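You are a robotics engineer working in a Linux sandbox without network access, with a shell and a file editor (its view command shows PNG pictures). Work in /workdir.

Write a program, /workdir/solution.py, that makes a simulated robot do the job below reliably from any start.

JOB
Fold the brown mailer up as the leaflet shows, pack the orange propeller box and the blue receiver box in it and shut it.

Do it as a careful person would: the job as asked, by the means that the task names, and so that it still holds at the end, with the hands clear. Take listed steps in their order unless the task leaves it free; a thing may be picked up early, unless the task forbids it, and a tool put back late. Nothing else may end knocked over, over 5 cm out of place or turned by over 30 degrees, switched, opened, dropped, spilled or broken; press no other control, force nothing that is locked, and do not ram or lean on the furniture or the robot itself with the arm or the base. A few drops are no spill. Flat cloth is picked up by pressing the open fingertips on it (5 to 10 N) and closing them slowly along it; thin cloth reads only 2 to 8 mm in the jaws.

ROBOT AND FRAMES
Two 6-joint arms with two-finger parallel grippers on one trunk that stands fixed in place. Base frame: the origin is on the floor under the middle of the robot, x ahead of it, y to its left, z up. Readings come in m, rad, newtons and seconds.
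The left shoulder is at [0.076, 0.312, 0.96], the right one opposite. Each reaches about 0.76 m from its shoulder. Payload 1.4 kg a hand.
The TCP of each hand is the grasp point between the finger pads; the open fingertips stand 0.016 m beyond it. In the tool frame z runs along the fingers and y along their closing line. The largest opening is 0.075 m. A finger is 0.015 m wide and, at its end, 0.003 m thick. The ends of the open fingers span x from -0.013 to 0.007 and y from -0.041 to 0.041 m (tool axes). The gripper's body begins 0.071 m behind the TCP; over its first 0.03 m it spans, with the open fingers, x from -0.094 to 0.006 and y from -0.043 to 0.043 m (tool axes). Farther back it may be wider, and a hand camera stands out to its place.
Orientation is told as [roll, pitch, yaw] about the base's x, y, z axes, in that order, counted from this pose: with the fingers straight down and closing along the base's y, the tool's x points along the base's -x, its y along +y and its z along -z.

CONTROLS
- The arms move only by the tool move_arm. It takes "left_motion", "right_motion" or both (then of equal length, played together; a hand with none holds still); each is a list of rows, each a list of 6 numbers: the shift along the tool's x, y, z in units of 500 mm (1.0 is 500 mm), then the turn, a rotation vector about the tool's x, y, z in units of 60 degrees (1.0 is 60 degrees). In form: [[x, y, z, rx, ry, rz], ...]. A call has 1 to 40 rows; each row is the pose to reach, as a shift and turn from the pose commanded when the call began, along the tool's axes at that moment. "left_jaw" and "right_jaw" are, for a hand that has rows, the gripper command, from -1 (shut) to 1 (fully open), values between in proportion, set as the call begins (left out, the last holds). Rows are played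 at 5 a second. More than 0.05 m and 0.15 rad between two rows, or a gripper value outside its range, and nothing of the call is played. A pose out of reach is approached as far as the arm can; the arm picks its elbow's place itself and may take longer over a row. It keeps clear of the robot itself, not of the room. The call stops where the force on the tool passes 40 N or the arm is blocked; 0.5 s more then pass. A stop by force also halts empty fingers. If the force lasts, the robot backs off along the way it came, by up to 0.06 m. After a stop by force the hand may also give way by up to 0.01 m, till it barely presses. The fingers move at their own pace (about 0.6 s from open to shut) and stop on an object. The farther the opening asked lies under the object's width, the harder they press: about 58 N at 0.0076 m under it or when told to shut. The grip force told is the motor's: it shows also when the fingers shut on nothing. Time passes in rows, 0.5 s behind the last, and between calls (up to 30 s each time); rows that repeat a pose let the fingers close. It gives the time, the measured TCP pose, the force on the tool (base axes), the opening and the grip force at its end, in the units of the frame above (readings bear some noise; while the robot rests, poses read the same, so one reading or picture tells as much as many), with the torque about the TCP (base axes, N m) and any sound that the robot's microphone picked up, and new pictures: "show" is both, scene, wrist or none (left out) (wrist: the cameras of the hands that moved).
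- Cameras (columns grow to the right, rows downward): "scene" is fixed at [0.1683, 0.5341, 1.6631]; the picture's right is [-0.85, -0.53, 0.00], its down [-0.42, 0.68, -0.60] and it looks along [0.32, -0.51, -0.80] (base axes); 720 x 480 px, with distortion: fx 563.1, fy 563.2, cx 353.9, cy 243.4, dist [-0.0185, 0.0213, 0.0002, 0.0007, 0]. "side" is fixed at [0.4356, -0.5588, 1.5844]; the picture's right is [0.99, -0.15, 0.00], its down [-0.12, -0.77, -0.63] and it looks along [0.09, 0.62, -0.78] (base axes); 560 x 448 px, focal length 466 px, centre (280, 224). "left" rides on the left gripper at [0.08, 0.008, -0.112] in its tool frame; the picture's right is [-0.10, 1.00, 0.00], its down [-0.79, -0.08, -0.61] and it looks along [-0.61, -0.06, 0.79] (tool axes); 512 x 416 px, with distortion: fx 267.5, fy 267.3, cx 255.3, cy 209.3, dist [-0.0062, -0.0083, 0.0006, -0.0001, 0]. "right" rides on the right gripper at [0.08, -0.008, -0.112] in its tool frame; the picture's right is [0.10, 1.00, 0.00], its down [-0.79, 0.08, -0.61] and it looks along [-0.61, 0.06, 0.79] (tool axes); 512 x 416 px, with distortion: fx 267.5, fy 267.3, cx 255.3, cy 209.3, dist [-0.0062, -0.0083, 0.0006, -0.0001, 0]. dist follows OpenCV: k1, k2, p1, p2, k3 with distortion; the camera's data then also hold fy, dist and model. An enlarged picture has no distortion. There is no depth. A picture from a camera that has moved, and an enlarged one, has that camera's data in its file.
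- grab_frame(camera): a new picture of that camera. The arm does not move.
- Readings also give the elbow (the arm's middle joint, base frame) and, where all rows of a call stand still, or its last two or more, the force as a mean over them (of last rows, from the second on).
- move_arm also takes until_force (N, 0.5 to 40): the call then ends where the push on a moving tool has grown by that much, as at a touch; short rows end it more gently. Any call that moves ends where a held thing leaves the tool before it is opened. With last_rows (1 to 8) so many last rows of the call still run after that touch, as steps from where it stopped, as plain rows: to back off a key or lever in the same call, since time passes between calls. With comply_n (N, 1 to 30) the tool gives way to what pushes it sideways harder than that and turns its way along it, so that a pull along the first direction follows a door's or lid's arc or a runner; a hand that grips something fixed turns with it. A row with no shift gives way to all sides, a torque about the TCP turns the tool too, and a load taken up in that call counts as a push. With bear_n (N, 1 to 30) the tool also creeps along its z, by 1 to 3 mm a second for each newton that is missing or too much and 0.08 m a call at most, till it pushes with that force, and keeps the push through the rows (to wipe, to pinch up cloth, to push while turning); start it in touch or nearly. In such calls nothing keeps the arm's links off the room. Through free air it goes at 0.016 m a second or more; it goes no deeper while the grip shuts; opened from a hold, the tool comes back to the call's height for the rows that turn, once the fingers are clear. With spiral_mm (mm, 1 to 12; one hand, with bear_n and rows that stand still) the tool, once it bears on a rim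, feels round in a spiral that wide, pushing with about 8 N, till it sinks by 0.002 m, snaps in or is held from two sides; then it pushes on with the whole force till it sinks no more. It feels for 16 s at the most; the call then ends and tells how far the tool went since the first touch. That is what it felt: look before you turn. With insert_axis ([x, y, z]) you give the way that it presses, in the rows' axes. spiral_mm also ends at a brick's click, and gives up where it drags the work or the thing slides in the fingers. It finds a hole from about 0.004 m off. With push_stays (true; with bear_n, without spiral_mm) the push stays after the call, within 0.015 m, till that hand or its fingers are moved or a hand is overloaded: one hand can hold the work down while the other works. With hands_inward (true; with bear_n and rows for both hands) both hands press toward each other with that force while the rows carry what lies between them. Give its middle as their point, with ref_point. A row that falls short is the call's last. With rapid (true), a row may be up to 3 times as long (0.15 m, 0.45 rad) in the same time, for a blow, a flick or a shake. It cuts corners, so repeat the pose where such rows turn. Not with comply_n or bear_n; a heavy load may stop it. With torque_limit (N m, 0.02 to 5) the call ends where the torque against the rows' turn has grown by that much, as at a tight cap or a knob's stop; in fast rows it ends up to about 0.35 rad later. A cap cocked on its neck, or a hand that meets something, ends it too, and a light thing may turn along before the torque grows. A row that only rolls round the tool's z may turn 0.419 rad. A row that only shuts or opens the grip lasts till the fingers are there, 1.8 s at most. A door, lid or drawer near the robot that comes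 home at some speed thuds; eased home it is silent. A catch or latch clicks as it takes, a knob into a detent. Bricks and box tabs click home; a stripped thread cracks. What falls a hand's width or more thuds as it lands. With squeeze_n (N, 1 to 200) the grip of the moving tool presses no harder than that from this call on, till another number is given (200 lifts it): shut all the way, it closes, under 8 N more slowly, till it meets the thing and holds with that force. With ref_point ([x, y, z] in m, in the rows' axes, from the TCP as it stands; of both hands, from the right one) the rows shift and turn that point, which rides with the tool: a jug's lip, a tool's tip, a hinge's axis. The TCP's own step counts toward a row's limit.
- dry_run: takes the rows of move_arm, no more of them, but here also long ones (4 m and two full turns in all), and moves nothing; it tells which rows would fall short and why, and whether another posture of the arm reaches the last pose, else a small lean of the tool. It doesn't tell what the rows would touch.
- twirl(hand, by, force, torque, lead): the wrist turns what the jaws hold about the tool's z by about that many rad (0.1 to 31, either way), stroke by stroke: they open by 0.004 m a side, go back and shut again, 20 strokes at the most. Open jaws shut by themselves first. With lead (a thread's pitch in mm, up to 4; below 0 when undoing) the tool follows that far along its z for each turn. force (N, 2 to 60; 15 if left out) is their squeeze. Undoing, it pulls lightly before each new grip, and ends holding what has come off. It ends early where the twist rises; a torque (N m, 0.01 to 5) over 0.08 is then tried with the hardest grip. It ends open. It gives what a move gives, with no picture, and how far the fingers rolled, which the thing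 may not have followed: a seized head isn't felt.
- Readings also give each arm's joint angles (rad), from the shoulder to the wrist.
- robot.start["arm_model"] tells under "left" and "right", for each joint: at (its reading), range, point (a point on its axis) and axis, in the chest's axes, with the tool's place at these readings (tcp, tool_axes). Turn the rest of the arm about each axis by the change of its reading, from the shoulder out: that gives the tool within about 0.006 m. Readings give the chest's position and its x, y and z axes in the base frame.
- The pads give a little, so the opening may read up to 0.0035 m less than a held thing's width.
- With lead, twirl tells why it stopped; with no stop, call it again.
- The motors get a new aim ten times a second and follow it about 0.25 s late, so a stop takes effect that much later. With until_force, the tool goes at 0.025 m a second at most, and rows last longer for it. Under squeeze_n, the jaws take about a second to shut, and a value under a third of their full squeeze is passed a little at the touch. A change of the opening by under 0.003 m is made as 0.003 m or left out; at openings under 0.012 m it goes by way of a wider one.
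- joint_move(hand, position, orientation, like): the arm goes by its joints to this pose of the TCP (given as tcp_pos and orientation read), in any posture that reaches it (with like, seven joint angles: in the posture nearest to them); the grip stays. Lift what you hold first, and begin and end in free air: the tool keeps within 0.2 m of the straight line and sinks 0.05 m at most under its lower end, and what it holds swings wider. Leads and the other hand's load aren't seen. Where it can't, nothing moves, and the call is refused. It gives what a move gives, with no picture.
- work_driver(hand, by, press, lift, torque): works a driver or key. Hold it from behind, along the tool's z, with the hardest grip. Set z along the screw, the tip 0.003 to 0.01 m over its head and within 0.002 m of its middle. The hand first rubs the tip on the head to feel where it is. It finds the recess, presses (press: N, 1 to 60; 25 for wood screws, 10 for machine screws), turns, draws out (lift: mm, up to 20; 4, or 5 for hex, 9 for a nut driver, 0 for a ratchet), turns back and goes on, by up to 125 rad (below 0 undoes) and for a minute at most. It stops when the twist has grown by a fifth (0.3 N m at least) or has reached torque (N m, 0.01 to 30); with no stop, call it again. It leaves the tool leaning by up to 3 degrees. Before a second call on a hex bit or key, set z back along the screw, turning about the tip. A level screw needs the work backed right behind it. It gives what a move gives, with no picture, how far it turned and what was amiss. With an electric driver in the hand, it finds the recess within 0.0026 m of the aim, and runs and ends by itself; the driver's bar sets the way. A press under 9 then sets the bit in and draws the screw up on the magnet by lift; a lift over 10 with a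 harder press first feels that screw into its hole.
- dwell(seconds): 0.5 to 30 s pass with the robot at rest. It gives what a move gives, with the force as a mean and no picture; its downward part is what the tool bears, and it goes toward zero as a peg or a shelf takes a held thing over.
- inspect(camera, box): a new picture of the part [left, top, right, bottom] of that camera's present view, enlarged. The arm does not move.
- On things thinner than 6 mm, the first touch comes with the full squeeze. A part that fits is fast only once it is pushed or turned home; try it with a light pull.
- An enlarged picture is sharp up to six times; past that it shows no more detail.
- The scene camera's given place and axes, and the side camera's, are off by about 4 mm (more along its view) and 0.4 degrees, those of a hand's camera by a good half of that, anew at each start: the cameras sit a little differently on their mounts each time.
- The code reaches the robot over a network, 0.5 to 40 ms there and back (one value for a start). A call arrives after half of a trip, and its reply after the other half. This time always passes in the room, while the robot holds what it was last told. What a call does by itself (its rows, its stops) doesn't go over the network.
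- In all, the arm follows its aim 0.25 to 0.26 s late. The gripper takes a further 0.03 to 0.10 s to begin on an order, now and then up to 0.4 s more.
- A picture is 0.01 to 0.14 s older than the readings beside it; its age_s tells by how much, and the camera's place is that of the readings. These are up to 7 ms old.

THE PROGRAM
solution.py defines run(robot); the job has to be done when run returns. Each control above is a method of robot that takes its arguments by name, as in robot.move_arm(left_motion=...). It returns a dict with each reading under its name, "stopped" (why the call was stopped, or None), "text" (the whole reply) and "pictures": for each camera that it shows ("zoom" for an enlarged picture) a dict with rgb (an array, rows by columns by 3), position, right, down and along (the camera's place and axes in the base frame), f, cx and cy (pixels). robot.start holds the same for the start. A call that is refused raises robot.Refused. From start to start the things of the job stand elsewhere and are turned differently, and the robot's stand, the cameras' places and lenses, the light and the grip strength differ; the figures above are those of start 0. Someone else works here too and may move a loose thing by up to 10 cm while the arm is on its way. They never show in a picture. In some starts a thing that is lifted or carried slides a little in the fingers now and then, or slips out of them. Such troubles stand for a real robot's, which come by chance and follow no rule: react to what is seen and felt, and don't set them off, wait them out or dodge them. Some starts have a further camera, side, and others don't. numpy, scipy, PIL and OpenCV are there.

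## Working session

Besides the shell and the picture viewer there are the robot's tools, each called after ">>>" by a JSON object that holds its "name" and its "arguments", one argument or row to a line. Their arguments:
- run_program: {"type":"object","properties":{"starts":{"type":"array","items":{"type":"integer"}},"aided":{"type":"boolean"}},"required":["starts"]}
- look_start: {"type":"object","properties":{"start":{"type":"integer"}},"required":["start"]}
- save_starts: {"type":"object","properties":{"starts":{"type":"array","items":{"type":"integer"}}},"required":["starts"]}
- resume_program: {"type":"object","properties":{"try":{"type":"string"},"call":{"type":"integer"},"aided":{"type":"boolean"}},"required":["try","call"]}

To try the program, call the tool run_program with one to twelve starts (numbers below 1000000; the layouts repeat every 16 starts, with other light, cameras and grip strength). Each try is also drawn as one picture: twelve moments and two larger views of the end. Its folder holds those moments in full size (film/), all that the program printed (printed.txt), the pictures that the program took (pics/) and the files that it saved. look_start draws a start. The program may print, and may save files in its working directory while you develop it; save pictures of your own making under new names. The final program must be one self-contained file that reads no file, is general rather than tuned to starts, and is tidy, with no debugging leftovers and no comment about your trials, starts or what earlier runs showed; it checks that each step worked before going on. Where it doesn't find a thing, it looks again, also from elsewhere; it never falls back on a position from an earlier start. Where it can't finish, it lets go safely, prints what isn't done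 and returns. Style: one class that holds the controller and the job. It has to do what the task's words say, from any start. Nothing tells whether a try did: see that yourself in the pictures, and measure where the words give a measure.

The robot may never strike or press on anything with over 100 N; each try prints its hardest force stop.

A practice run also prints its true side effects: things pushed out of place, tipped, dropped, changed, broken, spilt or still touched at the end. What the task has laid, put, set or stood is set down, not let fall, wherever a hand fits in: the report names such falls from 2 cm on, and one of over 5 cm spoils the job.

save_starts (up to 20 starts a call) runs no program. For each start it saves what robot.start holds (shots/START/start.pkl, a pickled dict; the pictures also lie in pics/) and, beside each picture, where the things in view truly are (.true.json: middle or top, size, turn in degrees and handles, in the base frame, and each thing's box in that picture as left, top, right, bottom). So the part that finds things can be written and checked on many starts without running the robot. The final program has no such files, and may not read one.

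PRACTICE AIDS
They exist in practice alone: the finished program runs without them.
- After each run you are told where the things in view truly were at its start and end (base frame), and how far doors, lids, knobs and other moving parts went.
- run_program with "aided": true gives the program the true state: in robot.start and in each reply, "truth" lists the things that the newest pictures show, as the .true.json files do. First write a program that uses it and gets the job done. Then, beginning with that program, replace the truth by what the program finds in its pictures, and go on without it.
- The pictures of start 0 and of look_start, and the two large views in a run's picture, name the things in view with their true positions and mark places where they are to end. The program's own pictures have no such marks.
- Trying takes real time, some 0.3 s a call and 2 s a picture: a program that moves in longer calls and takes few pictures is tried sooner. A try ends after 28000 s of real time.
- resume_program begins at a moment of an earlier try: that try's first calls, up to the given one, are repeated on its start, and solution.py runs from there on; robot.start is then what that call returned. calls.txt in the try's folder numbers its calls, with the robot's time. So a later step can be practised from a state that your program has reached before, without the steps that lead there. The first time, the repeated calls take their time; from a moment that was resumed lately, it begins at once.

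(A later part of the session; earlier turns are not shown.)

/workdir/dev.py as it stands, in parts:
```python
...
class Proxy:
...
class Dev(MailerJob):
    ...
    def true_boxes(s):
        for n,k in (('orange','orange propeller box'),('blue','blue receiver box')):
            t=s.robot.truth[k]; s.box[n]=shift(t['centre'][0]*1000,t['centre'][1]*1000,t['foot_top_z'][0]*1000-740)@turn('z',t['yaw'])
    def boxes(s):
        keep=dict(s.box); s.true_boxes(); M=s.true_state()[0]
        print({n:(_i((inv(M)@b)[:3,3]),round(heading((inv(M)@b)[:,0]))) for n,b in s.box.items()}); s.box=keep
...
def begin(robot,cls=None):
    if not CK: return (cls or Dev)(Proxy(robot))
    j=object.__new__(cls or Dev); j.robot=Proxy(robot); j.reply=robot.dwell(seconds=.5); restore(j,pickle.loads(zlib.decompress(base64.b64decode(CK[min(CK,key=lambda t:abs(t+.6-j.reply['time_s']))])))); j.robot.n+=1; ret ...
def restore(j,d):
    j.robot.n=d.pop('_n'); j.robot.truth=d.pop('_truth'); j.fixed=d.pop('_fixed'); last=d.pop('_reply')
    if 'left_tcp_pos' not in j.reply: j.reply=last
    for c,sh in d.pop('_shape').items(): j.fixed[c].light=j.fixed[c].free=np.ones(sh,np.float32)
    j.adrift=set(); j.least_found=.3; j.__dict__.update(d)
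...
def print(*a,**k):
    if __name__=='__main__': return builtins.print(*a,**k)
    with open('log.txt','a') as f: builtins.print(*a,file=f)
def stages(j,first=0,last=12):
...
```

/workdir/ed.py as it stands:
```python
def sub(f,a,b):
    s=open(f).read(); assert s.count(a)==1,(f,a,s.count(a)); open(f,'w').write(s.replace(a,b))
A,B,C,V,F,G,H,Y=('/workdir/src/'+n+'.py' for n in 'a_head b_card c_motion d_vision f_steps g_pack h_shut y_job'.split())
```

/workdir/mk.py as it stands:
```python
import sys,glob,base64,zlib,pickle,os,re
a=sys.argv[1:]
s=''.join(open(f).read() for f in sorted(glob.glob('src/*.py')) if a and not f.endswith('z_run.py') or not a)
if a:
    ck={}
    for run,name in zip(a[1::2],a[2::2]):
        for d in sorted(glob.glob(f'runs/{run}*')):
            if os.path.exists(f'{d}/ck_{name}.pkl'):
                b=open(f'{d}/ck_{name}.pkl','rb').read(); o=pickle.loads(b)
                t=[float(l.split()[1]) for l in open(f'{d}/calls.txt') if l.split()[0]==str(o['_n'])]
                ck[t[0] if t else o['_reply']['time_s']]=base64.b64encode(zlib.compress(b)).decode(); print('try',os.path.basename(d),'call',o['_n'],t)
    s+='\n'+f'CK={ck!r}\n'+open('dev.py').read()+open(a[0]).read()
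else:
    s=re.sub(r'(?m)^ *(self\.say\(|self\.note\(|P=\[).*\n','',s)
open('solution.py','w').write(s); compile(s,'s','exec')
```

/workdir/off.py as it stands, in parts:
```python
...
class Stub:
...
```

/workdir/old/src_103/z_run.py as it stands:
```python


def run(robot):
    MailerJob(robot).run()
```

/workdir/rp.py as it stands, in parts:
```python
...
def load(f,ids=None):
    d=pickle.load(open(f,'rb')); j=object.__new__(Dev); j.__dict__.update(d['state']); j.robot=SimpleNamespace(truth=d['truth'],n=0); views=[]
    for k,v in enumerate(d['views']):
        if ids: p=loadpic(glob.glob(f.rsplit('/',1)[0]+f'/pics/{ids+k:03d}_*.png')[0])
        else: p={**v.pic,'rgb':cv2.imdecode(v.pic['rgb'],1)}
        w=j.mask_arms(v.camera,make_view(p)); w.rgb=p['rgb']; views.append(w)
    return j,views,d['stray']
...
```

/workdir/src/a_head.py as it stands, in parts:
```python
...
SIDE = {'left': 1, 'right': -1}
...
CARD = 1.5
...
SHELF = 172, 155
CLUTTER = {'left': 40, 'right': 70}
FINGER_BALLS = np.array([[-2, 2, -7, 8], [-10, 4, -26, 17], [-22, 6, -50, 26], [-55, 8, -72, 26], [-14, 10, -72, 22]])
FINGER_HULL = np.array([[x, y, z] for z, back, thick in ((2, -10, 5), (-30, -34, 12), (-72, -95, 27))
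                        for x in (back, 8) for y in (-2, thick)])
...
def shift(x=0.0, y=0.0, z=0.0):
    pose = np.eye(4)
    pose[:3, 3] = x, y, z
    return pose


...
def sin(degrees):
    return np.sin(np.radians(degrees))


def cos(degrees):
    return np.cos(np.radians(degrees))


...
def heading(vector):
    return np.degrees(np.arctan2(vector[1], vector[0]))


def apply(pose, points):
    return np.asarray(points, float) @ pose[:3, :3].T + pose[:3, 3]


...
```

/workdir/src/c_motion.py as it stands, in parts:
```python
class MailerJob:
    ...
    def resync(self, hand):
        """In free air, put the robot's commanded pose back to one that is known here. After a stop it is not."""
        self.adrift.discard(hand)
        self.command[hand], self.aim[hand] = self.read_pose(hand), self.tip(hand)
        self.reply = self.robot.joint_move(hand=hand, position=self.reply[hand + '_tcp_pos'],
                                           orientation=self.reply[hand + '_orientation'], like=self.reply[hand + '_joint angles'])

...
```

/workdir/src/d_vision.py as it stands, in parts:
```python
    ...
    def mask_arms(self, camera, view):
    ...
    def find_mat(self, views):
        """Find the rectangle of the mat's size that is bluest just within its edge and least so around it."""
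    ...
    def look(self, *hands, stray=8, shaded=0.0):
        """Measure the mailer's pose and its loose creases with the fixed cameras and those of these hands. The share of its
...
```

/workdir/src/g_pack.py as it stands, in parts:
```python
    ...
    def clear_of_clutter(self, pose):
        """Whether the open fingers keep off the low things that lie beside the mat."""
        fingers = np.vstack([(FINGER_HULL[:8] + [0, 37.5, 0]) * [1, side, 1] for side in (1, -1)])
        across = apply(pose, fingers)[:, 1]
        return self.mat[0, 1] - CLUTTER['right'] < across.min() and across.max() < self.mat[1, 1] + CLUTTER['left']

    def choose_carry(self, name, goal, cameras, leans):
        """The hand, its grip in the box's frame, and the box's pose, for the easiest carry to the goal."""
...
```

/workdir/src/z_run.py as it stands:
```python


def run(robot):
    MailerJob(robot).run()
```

```bash
cd /workdir && cat src/f_steps.py
```

```text
    # ---------------------------------------------------------------- sliding the mailer

    def slide(self, tracks):
        """Press the shut fingertips on a thing at the first point of each hand's track and draw it along the rest. The soft
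        arms trail their aim, so the aim leads, and at the end it makes up for what is still missing."""
        def slack(hand, way):
            gap = min(self.clutter_gap(self.balls(hand, shift(z=-pose[2, 3]) @ pose, 0)) for pose in way[::3])
            return min(0.1, gap / 200, self.reachable(hand, way[::3] + [shift(z=70) @ way[-1]]))

        def best_way(hand, lean):
            track, ahead = tracks[hand], np.gradient(tracks[hand], axis=0)
            ahead /= np.linalg.norm(ahead, axis=1, keepdims=True) + 0.1
            points = np.vstack([track[[0] * 4], track + 13 * ahead, track[-1] + 25 * ahead[-1]]) + [0, 0, 1.5]
            return max(([hand_pose(point, SIDE[hand] * camera, lean) for point in points] for camera in (120, 90, 150, 65, 180)),
                       key=lambda way: slack(hand, way))

        ways = max(({hand: best_way(hand, lean) for hand in tracks} for lean in (0, 8, 16, 28, 40)),
                   key=lambda ways: min(slack(*pair) for pair in ways.items()))
        bearing = {'bear_n': 6, 'insert_axis': (-ways[min(ways)][0][2, :3]).tolist()}
        self.travel({hand: shift(z=4) @ way[0] for hand, way in ways.items()}, dict.fromkeys(ways, 0))
        self.play({hand: way[:-1] + way[-2:-1] for hand, way in ways.items()}, **bearing)
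        missing = {hand: np.clip(track[-1] - self.tip(hand)[:3, 3], -20, 20)[:2] for hand, track in tracks.items()}
        self.glide({hand: [shift(*missing[hand]) @ self.aim[hand]] for hand in tracks}, pace=5, rest=2, **bearing)
        for lift in (60, 30, 30):
            if min(self.tip(hand)[2, 3] - track[-1, 2] for hand, track in tracks.items()) < 18:
                self.glide({hand: [shift(z=lift) @ self.aim[hand]] for hand in tracks})
        for hand in tracks:
            self.resync(hand)

    def places_toward(self, goal, pivot, share, count):
        """Poses of the mailer on a share of the way to the goal, turning about the pivot."""
        way = apply(goal, pivot) - apply(self.mailer, pivot)
        swing = wrap(heading(goal[:, 0]) - heading(self.mailer[:, 0]))
        return [shift(*way * min(1, 2 * k if share < 1 else k)) @ self.mailer @ shift(*pivot) @ turn('z', swing * k)
                @ inv(shift(*pivot)) for k in np.linspace(0, share, count)]

    def placed(self, goal, slack=1.0):
        off = inv(goal) @ self.mailer
        return np.hypot(*off[:2, 3]) < 15 * slack and abs(heading(off[:, 0])) < 6 * slack

    def slide_blank(self, goal):
        """Draw and turn the flat blank with both hands to a pose in which both arms can work on it."""
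        rows, columns = np.nonzero(cv2.distanceTransform(np.uint8(BLANK.chart >= 0), cv2.DIST_L2, 3)[::10, ::10] > 24)
        spots = np.c_[columns * 10 - 300, rows * 10 - 300, np.full(len(rows), CARD)]

        def usable(share):
            tracks = np.stack([apply(place, spots) for place in self.places_toward(goal, [0, 48, 0], share, 26)], 1)
            return {hand: tracks[(tracks[..., 0].min(1) > max(270, self.mat[0, 0] + 5)) &
                                 (np.hypot(tracks[..., 0] - 60, tracks[..., 1] - 300 * side).max(1) < 505)]
                    for hand, side in SIDE.items()}

        for _ in self.until(lambda: self.placed(goal), 'the blank would not slide into place', 16):
            swing = abs(wrap(heading(goal[:, 0]) - heading(self.mailer[:, 0])))
            for share in np.array([1, 0.6]) / np.ceil(swing / 60 + 0.01):
                tracks = usable(share)
                apart = tracks['left'][:, None, ::5] - tracks['right'][None, :, ::5]
                score = np.minimum(apart[..., 1].min(2), 270) - 0.05 * np.abs(apart[..., 0]).max(2)
                if score.size and score.max() > 222:
                    left, right = np.unravel_index(score.argmax(), score.shape)
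                    self.slide({'left': tracks['left'][left], 'right': tracks['right'][right]})
                    self.mailer = self.places_toward(goal, [0, 48, 0], share, 2)[-1]
                    break
            else:
                way = apply(goal, [0, 48, 0]) - apply(self.mailer, [0, 48, 0])
                starts = apply(self.mailer, spots)
                starts = starts[np.minimum(starts[:, 0], starts[:, 0] + way[0]) > max(270, self.mat[0, 0] + 5)]
                far = {hand: np.hypot(starts[:, 0] - 60, starts[:, 1] - 300 * side) for hand, side in SIDE.items()}
                hand = min(far, key=lambda hand: far[hand].min())
                start = starts[(np.maximum(far[hand], 470) + 0.1 * np.linalg.norm(starts - self.mailer[:3, 3], axis=1)).argmin()]
                self.park(OTHER[hand])
                self.slide({hand: start + np.outer(np.linspace(0, 1, 26), way)})
                self.mailer = shift(*way) @ self.mailer
            self.watch(*SIDE, stray=30)

    def park(self, *hands):
        away = {hand: self.parked(hand) for hand in hands if np.abs(self.aim[hand] - self.parked(hand)).max() > 1}
        if away:
            self.travel(away)

    # ---------------------------------------------------------------- folding

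    def crease(self, panel):
        """Frame on the table under a panel's crease in the flat blank, x pointing away from the middle."""
        return self.mailer @ BLANK.creases[panel][0]

    def across(self, crease, pad, out, lean, reach):
        """A hand that closes across a crease, its camera toward the robot and its fingers swung outward by `out`. The
        point `pad` lies on the closing line at the fingertips, `reach` outward of the middle."""
        side = -np.sign(crease[0, 1])
        middle = np.array(pad) - reach * np.array([cos(out), 0, sin(out)])
        return crease @ hand_pose(middle, 90 * side, lean, -side * out)

    def hand_at(self, panel):
        """The hand on whose side a panel lies."""
        return 'left' if self.crease(panel)[1, 0] > 0 else 'right'

    def loosen(self, panel, ahead, length, lean, swing):
        """Raise a flat flap a little, so far `ahead` of its middle: one fingertip bears inside the crease while the other
        takes the flap's edge and swings it up."""
        hand, crease = self.hand_at(panel), self.crease(panel)
        along = ahead * np.sign(crease[0, 1])
        self.travel({hand: self.across(crease, [length + 5.5, along, 6], -0.8, lean, 37.5)}, {hand: 75})
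        with suppress(InterruptedError):
            self.press(hand, 20)
            self.move(hand, jaw=0, rest=7, squeeze_n=12)
            self.press(hand, 24)
            width, depth = self.opening(hand), self.aim[hand][2, 3] + 1
            inner = (inv(crease) @ self.tip(hand))[0, 3] - width / 2
            for out in range(3, swing + 1, 3):
                if self.opening(hand) > length:
                    self.move(hand, self.across(crease, [inner, along, depth], out, lean, -width / 2), pace=6, rest=0)
                    depth -= np.clip((27 - self.push(hand)) / 4, -1, 2)
            self.robot.dwell(seconds=4)
        self.say('loosened',hand[0],[panel],((0,0,0),200))
        self.move(hand, shift(z=2) @ self.tip(hand), jaw=75, rest=4, squeeze_n=200)
        self.rise(hand, 40, rest=0)
        self.expect(panel, 10, 6)

    def hold(self, hand, pose, force):
        """Bear on the floor with shut fingers. That may draw the mailer along, so the other hand's camera looks again."""
        self.travel({hand: shift(z=7) @ pose}, {hand: 0})
        self.press(hand, force)
        self.look(OTHER[hand])

    def ramp(self, crease, angle, radius, along, out, beyond, width, lean=12):
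        """The outer finger's pad on a flap's edge that stands at an angle, the fingertip `beyond` it."""
        edge = [radius * cos(angle), along, CARD + radius * sin(angle)]
        return self.across(crease, edge, out, lean, width / 2) @ shift(z=beyond)

    def fold_front(self):
        hand = self.hand_at('front')
        self.hold(OTHER[hand], self.across(self.crease('front'), [-87, 0, CARD], 32, 12, 0), 14)
        crease = self.crease('front')
        along = 22 * np.sign(crease[0, 1])

        def pose(angle, radius):
            return self.ramp(crease, angle, radius, along, np.interp(angle, [16, 50, 140], [-24, -28, -26]),
                             np.interp(angle, [26, 58, 90, 140], [12, 14, 11, 6]), 24)

        self.travel({hand: self.across(crease, [62, along, 3], -24, 12, 12)}, {hand: 24})
        self.move(hand, pose(26, 50), pace=6, rest=0)
        self.move(hand, *[pose(angle, np.interp(angle, [26, 60], [50, 53])) for angle in range(30, 143, 4)], pace=8)
        self.say('front on',hand[0],['front','left front ear'],((0,0,0),200))
        self.robot.dwell(seconds=12)
        self.move(hand, *[pose(angle, 55) for angle in range(134, 65, -6)], pace=8, rest=0)
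        self.rise(hand, 45)
        self.rise(OTHER[hand], 30)
        self.expect('front', 90, 35)
        for end in SIDE:
            self.expect(end + ' front ear', -24, 12)

    def fold_back(self):
        hand = self.hand_at('back')
        self.hold(OTHER[hand], self.across(self.crease('back'), [-37, 0, CARD], 31, 12, 0), 17)
        crease = self.crease('back')
        P=['back','lid','tuck']; Z=((0,60,50),200)

        def under(angle, radius):
            return self.ramp(crease, angle, radius, 0, np.interp(angle, [3, 20, 45, 70], [-24, -28, -22, -4]),
                             np.interp(angle, [3, 15, 50], [8, 12, 20]), 40)

        def holding(angle, grip, back=0, lead=0):
            hinge = np.array([57 * cos(angle), 0, 57 * sin(angle) + CARD / 2])
            return self.across(crease, hinge + grip * np.array([sin(back), 0, cos(back)]), -back, 12, lead)

        def leading(angle):
            return holding(angle, grip - np.interp(angle, [0, 20, 80, 104], [0, -2, -1, 3]),
                           np.interp(angle, [40, 90, 112, 140], [0, 18, 18, 0]),
                           np.interp(angle, [0, 50, 95, 112, 138], [4, 18, 18, 8, 3]))

        def wall():
            return heading(apply(inv(crease) @ self.tip(hand), [0, 0, grip])[::2])

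        edge = apply(inv(BLANK.creases['back'][0]) @ panel_frames(self.fold)['tuck'], [0, 260.5, -CARD])[::2]
        first, radius = max(2.8, heading(edge)), np.hypot(*edge)
        start = shift(*crease[:3, 0] * 13) @ under(first, radius)
        self.travel({hand: start @ shift(z=-first / 2)}, {hand: 40})
        scoop = [under(angle, radius - np.interp(angle, [3, 10, 70], [0, 2, 4])) for angle in np.arange(first, 71, 2.5)]
        self.move(hand, start, *scoop, self.across(crease, [70, 0, 96], -2, 12, 20), pace=10)
        self.move(hand, holding(0, 88), jaw=0, rest=5)
        self.press(hand, 6)
        grip = self.tip(hand)[2, 3] - CARD / 2
        self.move(hand, *map(leading, range(0, 97, 4)), pace=6)
        self.say('96 %.0f'%wall(),hand[0],P,Z)
        angle = 96
        while wall() < 106 and angle < 124:
            angle += 6
            self.move(hand, leading(angle), pace=6)
        away = self.across(crease, [-84, 0, 80], 31, 12, 0)
        self.move(OTHER[hand], away, shift(*crease[:3, 0] * -100) @ away)
        self.move(hand, *map(leading, range(angle + 4, 155, 4)), pace=6)
        self.say('back on',hand[0],P,Z)
        self.robot.dwell(seconds=12)
        self.move(hand, *[holding(angle, grip, (148 - angle) / 3) for angle in range(144, 91, -4)], pace=6)
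        self.move(hand, jaw=45, rest=3)
        self.move(hand, self.aim[hand] @ shift(z=-95))
        for panel, angle, doubt in (('back', 87, 28), ('lid', -23, 28), ('tuck', 20, 15), ('left back ear', -20, 12),
                                    ('right back ear', -20, 12), ('left wing', 0, 5), ('right wing', 0, 5)):
            self.expect(panel, angle, doubt)

    def steer(self, goal, slack=1.0):
        """Take the front wall between the fingers and draw the mailer to a pose."""
        if self.placed(goal, slack):
            return
        for _ in self.until(lambda: self.placed(goal), 'the mailer would not turn into place', 6):
            lid = self.obstacles([])
            lid = lid[np.abs(lid[:, 2]) > 70]
            grips = [(hand, hand_pose([30 * side, -51 - 45 * cos(self.fold['front']), 34], 90 - 90 * side, lean))
                     for hand in SIDE for side in (1, -1) for lean in (0, 15, 30)]
            grips = [(hand, grip) for hand, grip in grips if self.mailer[1, 1] * SIDE[hand] < 0.5
                     and self.apart(self.balls(hand, self.mailer @ grip, 44), lid) > 3
                     and self.reachable(hand, [self.mailer @ grip]) > 0.05]
            if not grips:
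                return
            for share in (1, 0.6, 0.3):
                places = self.places_toward(goal, [0, 0, 0], share, 25)
                slacks = [min(self.reachable(hand, [shift(z=z) @ place @ grip for place in places[::6] for z in (0, 60)]),
                              0.05 + self.apart(self.balls(hand, self.mailer @ grip, 44), lid) / 60) for hand, grip in grips]
                if max(slacks) > 0.05:
                    break
            hand, grip = grips[np.argmax(slacks)]
            self.park(OTHER[hand])
            self.travel({hand: shift(z=50) @ self.mailer @ grip}, {hand: 44})
            self.move(hand, self.mailer @ grip, pace=10)
            self.move(hand, jaw=0, rest=5)
            self.move(hand, *[shift(z=2.5) @ place @ grip for place in places], places[-1] @ grip, pace=8, rest=2)
            self.move(hand, jaw=30, rest=4)
            self.rise(hand, 60)
            self.mailer = places[-1]
            self.watch(*SIDE, stray=14)

    def beside(self, hand, point, lean, out, reach=0.0):
        """A hand at its own end of the mailer, closing along X, with the camera toward the robot and the wrist tilted
        outward. The point's X counts outward; it lies on the closing line, `reach` inward of the fingertips' middle."""
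        x, y, z = point
        side = SIDE[hand]
        return self.at([-side * (x + reach * cos(out)), y, z - reach * sin(out)], -90, lean, side * out)

    def hold_floor(self, hand, y=0):
        if self.tip(hand)[2, 3] > 15:
            self.stand_by(OTHER[hand], out=110)
            self.hold(hand, self.beside(hand, [14, y, CARD], 24, 22), 22)

    def fold_ear(self, hand, wall):
        """Sweep an ear inward with the shut fingertips, low down so that its wall hardly gives."""
        ear, last = f'{hand} {wall} ear', 146

        def pose(angle, behind=6):
            give = np.interp(angle, [90, 150], [0, 6])
            frame = panel_frames({**self.fold, ear: angle, wall: min(87, self.fold[wall]) - give})[ear]
            x, y, z = apply(frame, [-SIDE[hand] * 119, 66 if wall == 'back' else -66, -behind])
            return self.beside(hand, [abs(x), y, z], np.interp(angle, [0, 70], [14, 31 if wall == 'back' else 23]), 47)

        first = self.fold[ear] - 3
        start = pose(first, 20)
        self.travel({hand: start @ shift(z=-40)}, {hand: 0})
        self.move(hand, start, *map(pose, np.linspace(first, last, 18)), pace=8, rest=2)
        self.robot.dwell(seconds=6)
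        self.move(hand, *map(pose, np.linspace(last, 60, 10)), pose(60) @ shift(z=-50), pace=10)
        self.say('ear off','',[wall,ear],((-SIDE[hand]*80,0,30),110))
        self.expect(ear, 86, 35)
        self.expect(wall, self.fold[wall] - 5, 8)

    def raise_side(self, hand):
        """Scoop the side flap up, then pinch it and break its upper crease, so that this crease leads in the roll."""
        crease = self.crease(hand + ' outer')

        def under(angle, radius, beyond):
            return self.ramp(crease, angle, radius, 0, np.interp(angle, [5, 40, 70], [-30, -34, -30]), beyond, 36, 20)

        def pinch(outer, slope, reach=0):
            top = [57 * cos(outer), -8 * crease[0, 1], CARD / 2 + 57 * sin(outer)]
            return self.across(crease, top, slope - 90, 20, reach) @ shift(z=3)

        P=[hand+' '+n for n in ('outer','top','inner','front ear','back ear')]+['front','back']; Z=((-SIDE[hand]*110,0,50),130)
        self.travel({hand: self.across(crease, [123, 0, 3], -30, 20, 18)}, {hand: 36})
        self.move(hand, under(10, 116, 15), pace=5, rest=0)
        self.move(hand, *[under(angle, 116, 15) for angle in range(15, 71, 5)], pinch(62, 62, 16), pace=8)
        self.move(hand, pinch(62, 62), jaw=0, pace=4, rest=4, squeeze_n=20)
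        self.move(hand, *[pinch(angle, angle) for angle in range(70, 95, 8)], pace=7, rest=4)
        self.say('up',hand[0],P,Z)
        self.move(hand, *[pinch(94 - 62 * k, 94 + 10 * k) for k in np.linspace(0, 1, 9)], pace=7, rest=2)
        self.say('bent',hand[0],P[:3],Z)
        self.move(hand, pinch(42, 86), jaw=40, pace=10, squeeze_n=200)
        self.move(hand, self.aim[hand] @ shift(z=-80))
        self.say('raised',hand[0],P,Z)
        for panel, angle in (('outer', 36), ('top', 37), ('inner', 10)):
            self.expect(f'{hand} {panel}', angle, 14)

    def square_wall(self, hand, wall):
        """Take an ear between the fingers and draw its wall upright."""
        ear, sign = f'{hand} {wall} ear', 1 if wall == 'back' else -1

        def pose(angle):
            frame = panel_frames({**self.fold, wall: angle, ear: 88})[ear]
            x, y, z = apply(frame, [-SIDE[hand] * 113, sign * 78, 0])
            return self.beside(hand, [abs(x), y, z], 21 + sign * (angle - 80) / 2, 0)

        first = self.fold[wall]
        self.travel({hand: pose(first) @ shift(z=-45)}, {hand: 34})
        self.move(hand, pose(first), pace=10)
        self.move(hand, jaw=0, rest=5, squeeze_n=8)
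        way = [shift(*self.mailer[:3, 1] * -sign * k * 9) @ pose(first + k * (94 - first)) for k in np.linspace(0, 1, 5)]
        self.move(hand, *way, pace=4, rest=3)
        P=[hand+' '+n for n in ('front ear','back ear')]+['front','back']
        self.move(hand, self.tip(hand), jaw=30, rest=3, squeeze_n=200)
        self.move(hand, self.aim[hand] @ shift(z=-45))
        self.say('levelled','',P,((-SIDE[hand]*80,0,50),110))
        self.expect(wall, 88, 8)

    def roll_side(self, hand):
        """Push the side flap up and over the ears with one finger, close the other on it, and draw its tab down."""
        def on_inner(outer, rolled, radius, out, width, behind=2.0):
            slope, top = outer + rolled, outer + min(90, 0.8 * rolled)
            x = 86 + 57 * cos(outer) + 4.7 * cos(top) + radius * cos(slope) + behind * sin(slope)
            z = CARD / 2 + 57 * sin(outer) + 4.7 * sin(top) + radius * sin(slope) - behind * cos(slope)
            return self.beside(hand, [x, 0, z], 21, out, width / 2)

        P=[hand+' '+n for n in ('outer','top','inner','front ear','back ear')]+['front','back']; Z=((-SIDE[hand]*80,0,50),110)
        outer, rolled = self.fold[hand + ' outer'], self.fold[hand + ' top'] + self.fold[hand + ' inner']
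        start = on_inner(outer, rolled, 38, 30, 60, 24)
        self.travel({hand: start @ shift(z=-30)}, {hand: 60})
        self.move(hand, start, on_inner(outer + 10, rolled + 3, 38, 30, 60, 8), on_inner(72, rolled + 5, 37, 28, 60, 4),
                  on_inner(86, max(50, rolled + 10), 36, 26, 60), on_inner(92, max(65, rolled + 15), 35, 24, 60),
                  on_inner(92, 80, 34, 22, 60), pace=7)
        for rolled, out, width in ((84, 21, 45), (104, 17, 41), (122, 13, 35), (138, 9, 28), (152, 5, 20)):
            self.move(hand, on_inner(91, rolled, 33, out, width), jaw=width, pace=6, rest=0)
        self.move(hand, self.beside(hand, [79, 0, 13], 21, 0), pace=6, rest=0)
        self.move(hand, self.beside(hand, [83, 0, 17], 21, 0), jaw=0, rest=6, squeeze_n=40)
        self.say('shut',hand[0],P,Z)
        clicks, height = self.clicks, self.tip(hand)[2, 3]
        self.move(hand, jaw=0, rest=2, squeeze_n=14)
        for sink in (7, 11, 15, 18):
            if self.clicks == clicks:
                self.move(hand, self.beside(hand, [83, 0, height - sink], 21, 0), pace=3)
                self.say('z%d'%sink,hand[0],P[:3],Z)
        self.move(hand, shift(z=2) @ self.tip(hand), jaw=30, rest=3, squeeze_n=200)
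        self.rise(hand, 70)
        self.say('off',hand[0],P,Z)
        for panel, sprung in (('outer', 51), ('top', 55), ('inner', 55)):
            self.expect(f'{hand} {panel}', 90, 4 if self.clicks > clicks else 16, sprung)
```

```bash
cd /workdir && cat off.py | head -30; ls -d runs/*/ck_roll_sides.pkl | tail -70 | tr '\n' ' '; ls shots | tr '\n' ' '; cat t21.py | head -40
```

```text
import glob,pickle,sys
exec(''.join(open(f).read() for f in sorted(glob.glob('/workdir/src/*.py')) if not f.endswith('z_run.py'))+"\nCK=''\n"+open('/workdir/dev.py').read())
class Stub:
    Refused=Exception
    def __init__(s,i): s.start=pickle.load(open(f'/workdir/shots/{i}/start.pkl','rb'))
def drawj(j,clouds,ang,c=(0,0,100),half=240,px=400):
    T=pframes(ang); out=[]
    for V in (np.array([[1,0,0],[0,1,0]]),np.array([[1,0,0],[0,0,1]]),np.array([[0,1,0],[0,0,1]])):
        im=np.full((px,px,3),255,np.uint8); f=lambda P:(((P-c)@V.T)*[1,-1]*px/2/half+px/2).astype(np.int32)
        for P,col in zip(clouds,((0,0,255),(255,0,0),(0,160,0))):
            for u in f(apply(inv(j.mailer),P)): cv2.circle(im,tuple(map(int,u)),0,col,-1)
        for n in PANELS: cv2.polylines(im,[f(apply(T[n],PANELS[n][3]))],True,(0,90,150),1,cv2.LINE_AA)
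        out.append(im)
    return np.hstack(out)
def report(j,tag,ang,**hands):
    P={h:cloud(j,h,T,w) for h,(T,w) in hands.items()}
    print(tag,*[f"{h[0]}: slack {j.joints_for(h,hands[h][0])[1]:.2f} shelf {shelfgap(P[h]):.0f} z {P[h][len(_F)*2:,2].min():.0f} {cardgap(j,P[h],ang)}" for h in P],*(['gap',round(cKDTree(P['left']).query(P['right'])[0].min())] if len(P)>1 else []))
    return list(P.values())
class Off(Dev):
    """ideal robot, no physics"""
    def play(s,paths,jaws=None,**o):
        n=max(map(len,paths.values())); w={h:(jaws or {}).get(h,s.opening(h)) for h in SIDE}; lo=dict(gap=999,shelf=999,slack=9); s.robot.n+=1
        for i in sorted({*range(0,n,2),n-1}):
            T={h:paths[h][min(i,len(paths[h])-1)] if h in paths else s.aim[h] for h in SIDE}
            P={h:cloud(s,h,T[h],w[h]) for h in SIDE}
            lo['gap']=min(lo['gap'],cKDTree(P['left']).query(P['right'][::2],distance_upper_bound=40)[0].min())
            for h in paths: lo['shelf']=min(lo['shelf'],shelfgap(P[h])); lo['slack']=min(lo['slack'],s.joints_for(h,T[h])[1])
        if lo['gap']<14 or lo['shelf']<6 or lo['slack']<.04:
            import traceback; print('WARN',[f'{f.name}:{f.lineno}' for f in traceback.extract_stack()[-5:-1]],list(paths),{k:round(float(v),2) for k,v in lo.items()})
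        for h in paths: s.aim[h]=paths[h][-1]; s.reply[h+'_grip_width']=w[h]/1000
runs/075_start3/ck_roll_sides.pkl runs/075_start4/ck_roll_sides.pkl runs/076_start1/ck_roll_sides.pkl runs/076_start2/ck_roll_sides.pkl runs/076_start3/ck_roll_sides.pkl runs/076_start4/ck_roll_sides.pkl runs/084_start5/ck_roll_sides.pkl runs/084_start7/ck_roll_sides.pkl runs/084_start8/ck_roll_sides.pkl runs/084_start9/ck_roll_sides.pkl runs/085_start11/ck_roll_sides.pkl runs/085_start15/ck_roll_sides.pkl runs/085_start16/ck_roll_sides.pkl runs/085_start17/ck_roll_sides.pkl runs/085_start18/ck_roll_sides.pkl runs/085_start19/ck_roll_sides.pkl runs/085_start20/ck_roll_sides.pkl runs/085_start22/ck_roll_sides.pkl runs/086_start16/ck_roll_sides.pkl runs/086_start20/ck_roll_sides.pkl runs/086_start21/ck_roll_sides.pkl runs/086_start26/ck_roll_sides.pkl runs/086_start28/ck_roll_sides.pkl runs/086_start30/ck_roll_sides.pkl runs/088_start16/ck_roll_sides.pkl runs/088_start18/ck_roll_sides.pkl runs/088_start23/ck_roll_sides.pkl runs/088_start24/ck_roll_sides.pkl runs/088_start25/ck_roll_sides.pkl runs/088_start27/ck_roll_sides.pkl runs/088_start29/ck_roll_sides.pkl runs/088_start31/ck_roll_sides.pkl runs/089_start36/ck_roll_sides.pkl runs/089_start37/ck_roll_sides.pkl runs/089_start38/ck_roll_sides.pkl runs/089_start43/ck_roll_sides.pkl runs/089_start46/ck_roll_sides.pkl runs/089_start49/ck_roll_sides.pkl runs/089_start51/ck_roll_sides.pkl runs/089_start58/ck_roll_sides.pkl runs/090_start35/ck_roll_sides.pkl runs/090_start51/ck_roll_sides.pkl runs/090_start52/ck_roll_sides.pkl runs/090_start55/ck_roll_sides.pkl runs/090_start56/ck_roll_sides.pkl runs/090_start59/ck_roll_sides.pkl runs/090_start60/ck_roll_sides.pkl runs/090_start62/ck_roll_sides.pkl runs/091_start64/ck_roll_sides.pkl runs/091_start65/ck_roll_sides.pkl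 runs/091_start67/ck_roll_sides.pkl runs/091_start69/ck_roll_sides.pkl runs/091_start72/ck_roll_sides.pkl runs/091_start73/ck_roll_sides.pkl runs/091_start77/ck_roll_sides.pkl runs/105_start139/ck_roll_sides.pkl runs/105_start154/ck_roll_sides.pkl runs/105_start157/ck_roll_sides.pkl runs/105_start158/ck_roll_sides.pkl 0 1 10 11 12 13 14 15 16 17 18 19 2 20 200 201 202 203 204 205 206 207 208 209 21 210 211 212 213 214 215 216 217 218 219 22 220 221 222 223 224 225 226 227 228 229 23 230 231 232 233 234 235 236 237 238 239 24 25 26 27 28 29 3 30 31 32 33 34 35 4 5 6 7 8 9 exec(open('rp.py').read())
G=np.mgrid[-78:79:2, -48:49:2, 18:19].reshape(3,-1).T
def measure(j,views):
    views=j.paint(views[:2],'blue',on_card=True); P=apply(j.mailer,G)
    S=np.array([sample(v.colour*v.free,project(v,P))>.5 for v in views]); o=[]
    for s in (S[0],S[1],S.all(0)):
        p=G[s]; o.append((len(p),)+((np.percentile(p[:,0],[3,97]).mean(),np.percentile(p[:,1],95)) if len(p) else (0,0)))
    return ' | '.join('%d x%.0f y%.0f'%x for x in o)
import re,os
for d in sorted(glob.glob('runs/09[01]_*')+glob.glob('runs/105_start15*')):
    m=re.search(r'CK pack (\d+)',open(d+'/log.txt').read())
    if not m or not os.path.exists(f'{d}/look_{m[1]}.pkl'): continue
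    j,views,_=load(f'{d}/look_{m[1]}.pkl'); ck=pickle.load(open(d+'/ck_pack.pkl','rb')); j.mailer=ck['mailer']
    j.true_boxes(); M=j.true_state()[0]; b=(inv(M)@j.box['blue'])[:3,3]
    print(d[5:],'true x%.0f rear %.0f'%(b[0],b[1]+23),measure(j,views))
j,views,_=load('runs/105_start157/look_625.pkl'); D='runs/104_start157/pics/'
for a in (596,608):
    p=[loadpic(glob.glob(D+f'{n:03d}_*.png')[0]) for n in (a,a+1)]; v=[make_view(x) for x in p]
    for h,w in zip(SIDE,v):
        P=w.given@inv(j.seat[h])@shift(z=-16)@turn('y',-180)
        j.reply[h+'_tcp_pos']=(P[:3,3]+[0,0,740])/1000; j.reply[h+'_orientation']=Rotation.from_matrix(P[:3,:3]).as_euler('xyz')
    views=j.paint([j.mask_arms(h,w) for h,w in zip(SIDE,v)],'mailer')
    for s in (30,8): fit=j.fit_mailer(views,j.mailer,j.fold,s,j.doubt); j.mailer=fit.pose
    print('157 unaided',round(fit.found,2),measure(j,views))
```

```bash
cd /workdir && cat > t22.py <<'EOF'
exec(open('rp.py').read())
import os
rows=[]
for f in sorted(glob.glob('runs/08[5-9]_*/ck_roll_sides.pkl')+glob.glob('runs/09*/ck_roll_sides.pkl')+glob.glob('runs/105*/ck_roll_sides.pkl')):
    st=int(f.split('start')[1].split('/')[0])
    j=object.__new__(Dev); j.robot=SimpleNamespace(truth={},n=0); j.reply={}
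    restore(j,pickle.load(open(f,'rb'))); j.true_boxes()
    o=[]
    for name, y, cams, leans in (('orange', 6, (0, 180), (15, 5, 28, 36)), ('blue', -20, (-90,), (21, 15, 26))):
        r=[]
        for flag in (1,0):
            if flag: j.__dict__.pop('clear_of_clutter',None)
            else: j.clear_of_clutter=lambda p:True
            c=j.choose_carry(name,j.mailer@shift(0,y,CARD),cams,leans)
            r.append(c and (c[0][0],round(heading((c[2]@c[1])[:,0])),round(float(c[1][0,2]),2)))
        b=j.box[name]
        o.append(f"{name[0]} ({b[0,3]:.0f},{b[1,3]-j.mat[0,1]:.0f}/{j.mat[1,1]-b[1,3]:.0f}) {r[0]}"+('' if r[0]==r[1] else f' WAS {r[1]}'))
    rows.append((st%16,st,o))
for r in sorted(rows): print(r[0],r[1],*r[2])
EOF
time python t22.py
```

```text
0 16 o (571,625/47) ('l', -163, 0.26) b (527,6/666) ('r', -130, -0.0)
0 16 o (571,625/47) ('l', -163, 0.26) b (527,6/666) ('r', -130, -0.0)
0 16 o (571,626/47) ('l', -163, 0.26) b (527,7/666) ('r', -130, -0.0)
0 64 o (571,637/39) ('l', -163, 0.26) b (527,18/658) ('r', -130, -0.0)
1 17 o (477,621/91) ('l', -166, 0.26) b (359,14/698) ('r', 75, -0.0)
1 49 o (477,620/84) ('l', -166, 0.26) b (359,14/690) ('r', -105, -0.0)
1 65 o (477,624/88) ('l', -166, 0.26) b (359,18/694) ('r', 75, -0.0)
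2 18 o (579,607/77) ('l', 143, 0.47) b (372,52/632) ('r', 90, -0.0)
2 18 o (579,607/77) ('l', 143, 0.47) b (530,100/584) ('r', -166, -0.0)
3 19 o (362,632/52) ('l', 180, 0.26) b (320,30/654) ('r', 119, -0.0)
3 35 o (515,607/89) ('l', 180, 0.26) b (320,22/674) ('r', 119, -0.0)
3 51 o (511,610/82) ('l', 180, 0.26) b (320,18/674) ('r', 119, -0.0)
3 51 o (513,611/81) ('l', 180, 0.26) b (320,18/674) ('r', 119, -0.0)
3 67 o (517,621/103) ('l', 179, 0.26) b (320,50/674) ('r', 119, -0.0)
4 20 o (373,624/44) ('l', 180, 0.26) b (368,45/623) ('r', 90, -0.0)
4 20 o (519,599/69) ('l', 180, 0.26) b (400,39/629) ('r', 84, -0.0)
4 36 o (510,602/58) ('l', 180, 0.26) b (364,40/620) ('r', 89, -0.0)
4 52 o (511,598/66) ('l', 180, 0.26) b (363,35/629) ('r', 90, -0.0)
5 21 o (423,630/38) ('l', 69, 0.09) b (594,108/560) None
5 37 o (423,630/34) ('l', 69, 0.09) b (594,108/556) None
5 69 o (423,642/34) ('l', 69, 0.09) b (594,120/556) None
6 22 o (371,623/45) ('l', 180, 0.26) b (571,24/644) None
6 38 o (371,633/27) ('l', 180, 0.26) b (571,24/636) None
7 23 o (368,614/70) ('l', 180, 0.26) b (405,20/664) ('r', 147, -0.0)
7 55 o (358,607/73) ('l', 180, 0.26) b (405,8/672) ('r', 147, -0.0)
8 24 o (323,624/48) ('l', 96, 0.47) b (336,8/664) ('r', 110, -0.0)
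8 56 o (323,632/36) ('l', 96, 0.47) b (336,16/652) ('r', 110, -0.0)
8 72 o (323,632/48) ('l', 96, 0.47) b (336,16/664) ('r', 110, -0.0)
9 25 o (339,616/45) ('l', 180, 0.47) b (401,64/597) ('r', -94, -0.0)
9 73 o (310,616/56) None b (401,59/613) ('r', 86, -0.0)
10 26 o (507,610/54) ('l', 180, 0.26) b (370,1/663) ('r', 89, -0.0)
10 58 o (508,614/50) ('l', 180, 0.26) b (521,7/657) ('r', 90, -0.0)
10 154 o (517,613/59) ('l', 180, 0.26) b (366,5/667) ('r', 90, -0.0)
11 11 o (365,661/83) ('l', 180, 0.47) b (309,42/702) ('r', 114, -0.0)
11 27 o (506,647/69) ('l', 179, 0.47) b (309,26/690) ('r', 114, -0.0)
11 43 o (489,645/67) ('l', 180, 0.47) b (309,14/698) ('r', 114, -0.0)
11 59 o (519,647/81) ('l', 180, 0.47) b (309,30/698) ('r', 114, -0.0)
11 139 o (442,620/52) ('l', 179, 0.26) b (309,-34/706) None WAS ('r', 114, -0.0)
12 28 o (368,611/61) ('l', 179, 0.26) b (518,51/621) ('r', 90, -0.0)
12 60 o (370,611/53) ('l', 180, 0.26) b (502,47/617) ('r', 168, -0.0)
13 29 o (355,606/62) ('l', 180, 0.47) b (311,25/643) ('r', 90, -0.0)
13 77 o (356,601/63) ('l', 180, 0.47) b (308,17/647) ('r', 90, -0.0)
13 157 o (354,594/78) ('l', 180, 0.47) b (309,20/652) ('r', 90, -0.0)
14 30 o (519,624/48) ('l', 180, 0.47) b (545,40/632) ('r', 91, -0.0)
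14 46 o (516,635/49) ('l', 180, 0.47) b (547,51/633) ('r', 90, -0.0)
14 62 o (514,621/47) ('l', 180, 0.47) b (544,38/630) ('r', 90, -0.0)
14 158 o (509,622/50) ('l', 180, 0.47) b (534,38/634) ('r', 90, -0.0)
15 15 o (656,620/48) None b (407,41/627) ('r', 90, -0.0)
15 31 o (656,636/36) None b (528,38/634) ('r', 89, -0.0)
real	0m25.717s
user	0m25.537s
sys	0m0.117s
```

```bash
cd /workdir && cat > /tmp/q.py <<'EOF'
exec(open('rp.py').read())
for f in sorted(glob.glob('runs/105_start139/ck_*.pkl')+glob.glob('runs/090_start59/ck_prep*.pkl')+glob.glob('runs/089_start43/ck_prep*.pkl')):
    d=pickle.load(open(f,'rb')); t=d['_truth']
    print(f,d['mat'].ravel(),[np.round(np.array(t[k]['centre'][:2])*1000) for k in ('orange propeller box','blue receiver box')],t['blue receiver box']['yaw'])
print([ (k,v.get('centre'),v.get('size')) for k,v in t.items() if 'mailer' not in k])
EOF
python /tmp/q.py; grep -n -E 'box|INTERR|STOP' runs/105_start139/log.txt | head -40
```

```text
runs/089_start43/ck_prepare.pkl [ 178. -420.  590.  292.] [array([447., 141.]), array([ 309., -406.])] 24.0
runs/090_start59/ck_prepare.pkl [ 178. -436.  582.  292.] [array([447., 141.]), array([ 309., -406.])] 24.0
runs/105_start139/ck_clear_way.pkl [ 176. -372.  588.  300.] [array([442., 248.]), array([ 309., -406.])] 24.0
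runs/105_start139/ck_fold_ears.pkl [ 176. -372.  588.  300.] [array([442., 248.]), array([ 309., -406.])] 24.0
runs/105_start139/ck_prepare.pkl [ 176. -372.  588.  300.] [array([447., 141.]), array([ 309., -406.])] 24.0
runs/105_start139/ck_raise_back.pkl [ 176. -372.  588.  300.] [array([442., 248.]), array([ 309., -406.])] 24.0
runs/105_start139/ck_raise_front.pkl [ 176. -372.  588.  300.] [array([442., 248.]), array([ 309., -406.])] 24.0
runs/105_start139/ck_raise_sides.pkl [ 176. -372.  588.  300.] [array([442., 248.]), array([ 309., -406.])] 24.0
runs/105_start139/ck_roll_sides.pkl [ 176. -372.  588.  300.] [array([442., 248.]), array([ 309., -406.])] 24.0
[('orange propeller box', [0.442, 0.248, 0.748], [0.11, 0.038, 0.017]), ('blue receiver box', [0.309, -0.406, 0.748], [0.066, 0.046, 0.017]), ('scrap tray', [0.369, 0.395, 0.755], [0.1, 0.19, 0.03]), ('arm', [0.412, 0.605, 0.763], [0.119, 0.03, 0.046]), ('gold thumb nut', [0.359, 0.596, 0.768], [0.025, 0.025, 0.016]), ('top deck', [0.359, 0.65, 0.766], [0.132, 0.056, 0.018]), ('carbon bottom plate', [0.359, 0.65, 0.754], [0.134, 0.066, 0.028]), ('yellow flight battery', [0.309, -0.515, 0.75], [0.07, 0.026, 0.021]), ('orange propeller', [0.389, -0.515, 0.768], [0.102, 0.019, 0.009]), ('quadcopter motor', [0.234, -0.52, 0.754], [0.028, 0.028, 0.029]), ('blue propeller', [0.444, -0.515, 0.768], [0.102, 0.019, 0.009])]
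3:58 box blue 72.67 0.50 [ 2.4 -0.6] 1
4:63 box orange 53.85 0.46 [ 0.  -0.3] -1
5:66 box orange 120.55 0.24 [1.5 0.6] 0
6:70 gripped orange l -229,92,6 e 0,0,0 F -1,1,0 w 37 box -1,-2,-3 tilt 0
7:72 over orange l -335,59,30 e 0,0,0 F 1,-1,0 w 36 box 2,-4,-3 tilt 0
8:74 down orange l -334,59,6 e 1,0,1 F 1,-1,2 w 36 box 2,-4,-4 tilt 0
9:81 box orange 75.72 0.49 [1.6 0.6] 0
10:86 box blue 70.26 0.52 [ 2.6 -0.8] 1
67:619 box orange 75.38 0.45 [1.7 0.6] 0
68:622 box orange 83.95 0.28 [1.3 4.5] 0
70:632 box orange 56.96 0.38 [2.3 0.5] -1
71:635 box orange 109.82 0.34 [2.2 0.2] 0
72:638 gripped orange l -358,16,8 e -4,0,2 F -1,0,5 w 40 box 1,-3,-2 tilt 0
73:640 over orange l 0,4,79 e 0,-2,0 F -2,-1,-2 w 40 box 0,-1,-3 tilt 1
74:STOP 641 stopped in row 9 (left hand): the force on the tool passed its limit at 45 N (the readings are from after the stop); the commanded pose is now the mea
75:642 down orange l -3,8,62 e 0,0,0 F -2,-2,6 w 40 box 14,0,-9 tilt 68
81:676 box orange 81.13 0.39 [-0.8 -0.5] -1
82:679 box orange 107.49 0.32 [-1.   0.7] -1
83:682 gripped orange l -132,-96,6 e -4,-7,0 F -1,-1,1 w 37 box -10,0,-1 tilt 180
84:684 over orange l 0,0,77 e 0,-6,-3 F -1,-2,0 w 36 box -10,0,-1 tilt 178
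85:686 down orange l 3,1,8 e 3,-5,1 F -2,-2,5 w 37 box -10,2,-2 tilt 178
86:692 spread orange l -1,-20,6 e -1,-7,-2 F 0,0,1 w 36 | 88 | 1,-2,-12,0 box -13,42,-3 tilt 180
87:694 pushed orange l -2,-16,6 e -2,-9,-2 F 0,-2,1 w 36 | 89 | 2,1,-12,0 box -14,42,-3 tilt 180
93:710 box blue 70.42 0.49 [ 2.3 -1.3] 0
96:726 box blue 88.97 0.38 [ 1.1 -2.8] 1
97:729 box blue 92.22 0.47 [ 1.1 -1.5] 1
100:744 box blue 85.71 0.47 [0.4 0.1] 1
101:747 box blue 89.99 0.48 [ 0.9 -0.7] 0
104:762 box blue 85.47 0.46 [ 0.3 -0.2] 1
105:765 box blue 91.79 0.46 [ 1.  -0.5] 0
108:780 box blue 85.24 0.45 [ 0.7 -0.6] 1
109:783 box blue 92.59 0.48 [ 1.5 -0.9] 1
112:798 box blue 84.81 0.47 [ 0.8 -0.6] 1
113:801 box blue 92.88 0.47 [ 1.5 -1. ] 1
116:UNFINISHED the blue box is not packed
```

```bash
cd /workdir && cat > /tmp/q.py <<'EOF'
exec(open('rp.py').read())
import json
for i in range(16):
    f=glob.glob(f'shots/{i}/pics/*scene*.true.json'); T=json.load(open(f[0])); T=T if isinstance(T,list) else T['things']
    st=pickle.load(open(f'shots/{i}/start.pkl','rb'))
    j=Dev(Proxy(Stub(i)))
    views=[j.mask_arms(c,v) for c,v in j.fixed.items()]; ok=j.find_mat(views)
    o=[]
    for t in T:
        if 'mailer' in t['name'] or 'centre' not in t or 'size' not in t: continue
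        c=np.array(t['centre'])*1000; s=np.array(t['size'])*1000; y=t.get('yaw',0)
        h=abs(sin(y))*s[0]/2+abs(cos(y))*s[1]/2
        if c[1]<-100: o.append((round(j.mat[0,1]-(c[1]+h)),t['name'][:12],round(c[0]),round(c[2]+s[2]/2-740)))
        elif 'tray' in t['name'] or 'box' in t['name']: o.append((round((c[1]-h)-j.mat[1,1]),'L '+t['name'][:12],round(c[0])))
    print(i,ok,j.mat[:,1],sorted(o))
EOF
python /tmp/q.py
```

```text
0 True [-276.  396.] [(-81, 'L orange prope', 571), (-45, 'blue receive', 527, 16)]
1 True [-328.  344.] [(-120, 'L orange prope', 477), (-9, 'blue receive', 359, 16)]
2 True [-424.  248.] [(-134, 'blue receive', 530, 16), (-117, 'L orange prope', 579), (47, 'L scrap tray', 469), (104, 'yellow fligh', 409, 20), (127, 'quadcopter m', 334, 28), (191, 'quadcopter m', 334, 28)]
3 True [-280.  392.] [(-222, 'L orange prope', 519), (-34, 'blue receive', 321, 16), (53, 'L scrap tray', 369)]
4 True [-376.  296.] [(-150, 'L orange prope', 525), (-73, 'blue receive', 522, 16), (49, 'L scrap tray', 469), (79, 'long peg boa', 544, 30), (87, 'orange prope', 489, 32), (88, 'blue propell', 544, 32), (102, 'yellow fligh', 409, 20), (125, 'quadcopter m', 334, 28), (130, 'white aerial', 599, 86), (189, 'quadcopter m', 334, 28), (284, 'quadcopter f', 469, 40)]
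5 True [-324.  348.] [(-143, 'blue receive', 594, 16), (-104, 'L orange prope', 423), (81, 'long peg boa', 494, 30), (89, 'orange prope', 439, 32), (90, 'blue propell', 494, 32), (104, 'yellow fligh', 359, 20), (127, 'quadcopter m', 284, 28), (132, 'white aerial', 549, 86), (191, 'quadcopter m', 284, 28)]
6 True [-324.  348.] [(-129, 'L orange prope', 375), (-62, 'blue receive', 571, 16), (89, 'orange prope', 439, 32), (104, 'yellow fligh', 359, 20), (127, 'quadcopter m', 284, 28), (191, 'quadcopter m', 284, 28)]
7 True [-328.  344.] [(-172, 'L orange prope', 365), (-44, 'blue receive', 405, 16), (51, 'L scrap tray', 369)]
8 True [-424.  248.] [(-109, 'L orange prope', 323), (-37, 'blue receive', 336, 16)]
9 True [-428.  244.] [(-170, 'L orange prope', 339), (-84, 'blue receive', 401, 16), (100, 'yellow fligh', 409, 20), (123, 'quadcopter m', 334, 28)]
10 True [-280.  392.] [(-198, 'L orange prope', 538), (-84, 'blue receive', 565, 16), (53, 'L scrap tray', 519), (75, 'long peg boa', 594, 30), (83, 'orange prope', 539, 32), (84, 'blue propell', 594, 32), (98, 'yellow fligh', 459, 20), (121, 'quadcopter m', 384, 28), (185, 'quadcopter m', 384, 28), (280, 'quadcopter f', 519, 40)]
11 True [-372.  300.] [(-216, 'L orange prope', 447), (0, 'blue receive', 309, 16), (45, 'L scrap tray', 369), (91, 'orange prope', 389, 32)]
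12 True [-272.  400.] [(-165, 'blue receive', 541, 16), (-149, 'L orange prope', 373), (91, 'orange prope', 439, 32), (106, 'yellow fligh', 359, 20), (129, 'quadcopter m', 284, 28), (193, 'quadcopter m', 284, 28)]
13 True [-428.  244.] [(-136, 'L orange prope', 356), (-98, 'blue receive', 310, 16)]
14 True [-436.  236.] [(-175, 'L orange prope', 652), (-131, 'blue receive', 472, 18), (59, 'L scrap tray', 519), (77, 'orange prope', 539, 32), (78, 'blue propell', 594, 32), (92, 'yellow fligh', 459, 20), (115, 'quadcopter m', 384, 28), (179, 'quadcopter m', 384, 28)]
15 True [-324.  348.] [(-125, 'blue receive', 520, 16), (-110, 'L orange prope', 656), (47, 'L scrap tray', 519)]
```

```bash
cd /workdir && cat > /tmp/e.py <<'EOF'
from ed import *
sub(A,"CLUTTER = {'left': 40, 'right': 70}","CLUTTER = {'left': 36, 'right': 88}")
sub(G,'''"""Whether the open fingers keep off the low things that lie beside the mat."""
        fingers = np.vstack([(FINGER_HULL[:8] + [0, 37.5, 0]) * [1, side, 1] for side in (1, -1)])
        across = apply(pose, fingers)[:, 1]''','''"""Whether the open fingertips keep off the low things that lie beside the mat."""
        across = apply(pose, [[0, -44, 0], [0, 44, 0]])[:, 1]''')
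EOF
PYTHONPATH=. python /tmp/e.py && python t22.py | grep -E 'WAS|^11' ; cat > x1.py <<'EOF'
def run(robot):
    j=begin(robot); j.VERB=1; j.QUIET=1
    for h in SIDE: j.resync(h)
    j.look(*SIDE,stray=20); j.boxes()
    stages(j,8)
EOF
python mk.py x1.py 105_start157 pack; sed -n '555,561p' runs/104_start157/calls.txt | cut -c1-150
```

```text
11 11 o (365,661/83) ('l', 180, 0.47) b (309,42/702) ('r', 114, -0.0)
11 27 o (506,647/69) ('l', 179, 0.47) b (309,26/690) ('r', 114, -0.0)
11 43 o (489,645/67) ('l', 180, 0.47) b (309,14/698) ('r', 114, -0.0)
11 59 o (519,647/81) ('l', 180, 0.47) b (309,30/698) ('r', 114, -0.0)
11 139 o (442,620/52) ('l', 179, 0.26) b (309,-34/706) ('r', 114, -0.0)
try 105_start157 call 625 [1075.2]
555 1082.7 s move_arm
556 1082.7 s grab_frame
557 1082.8 s grab_frame
558 1082.8 s inspect
559 1085.9 s move_arm
560 1091.3 s move_arm
561 1094.2 s move_arm
```

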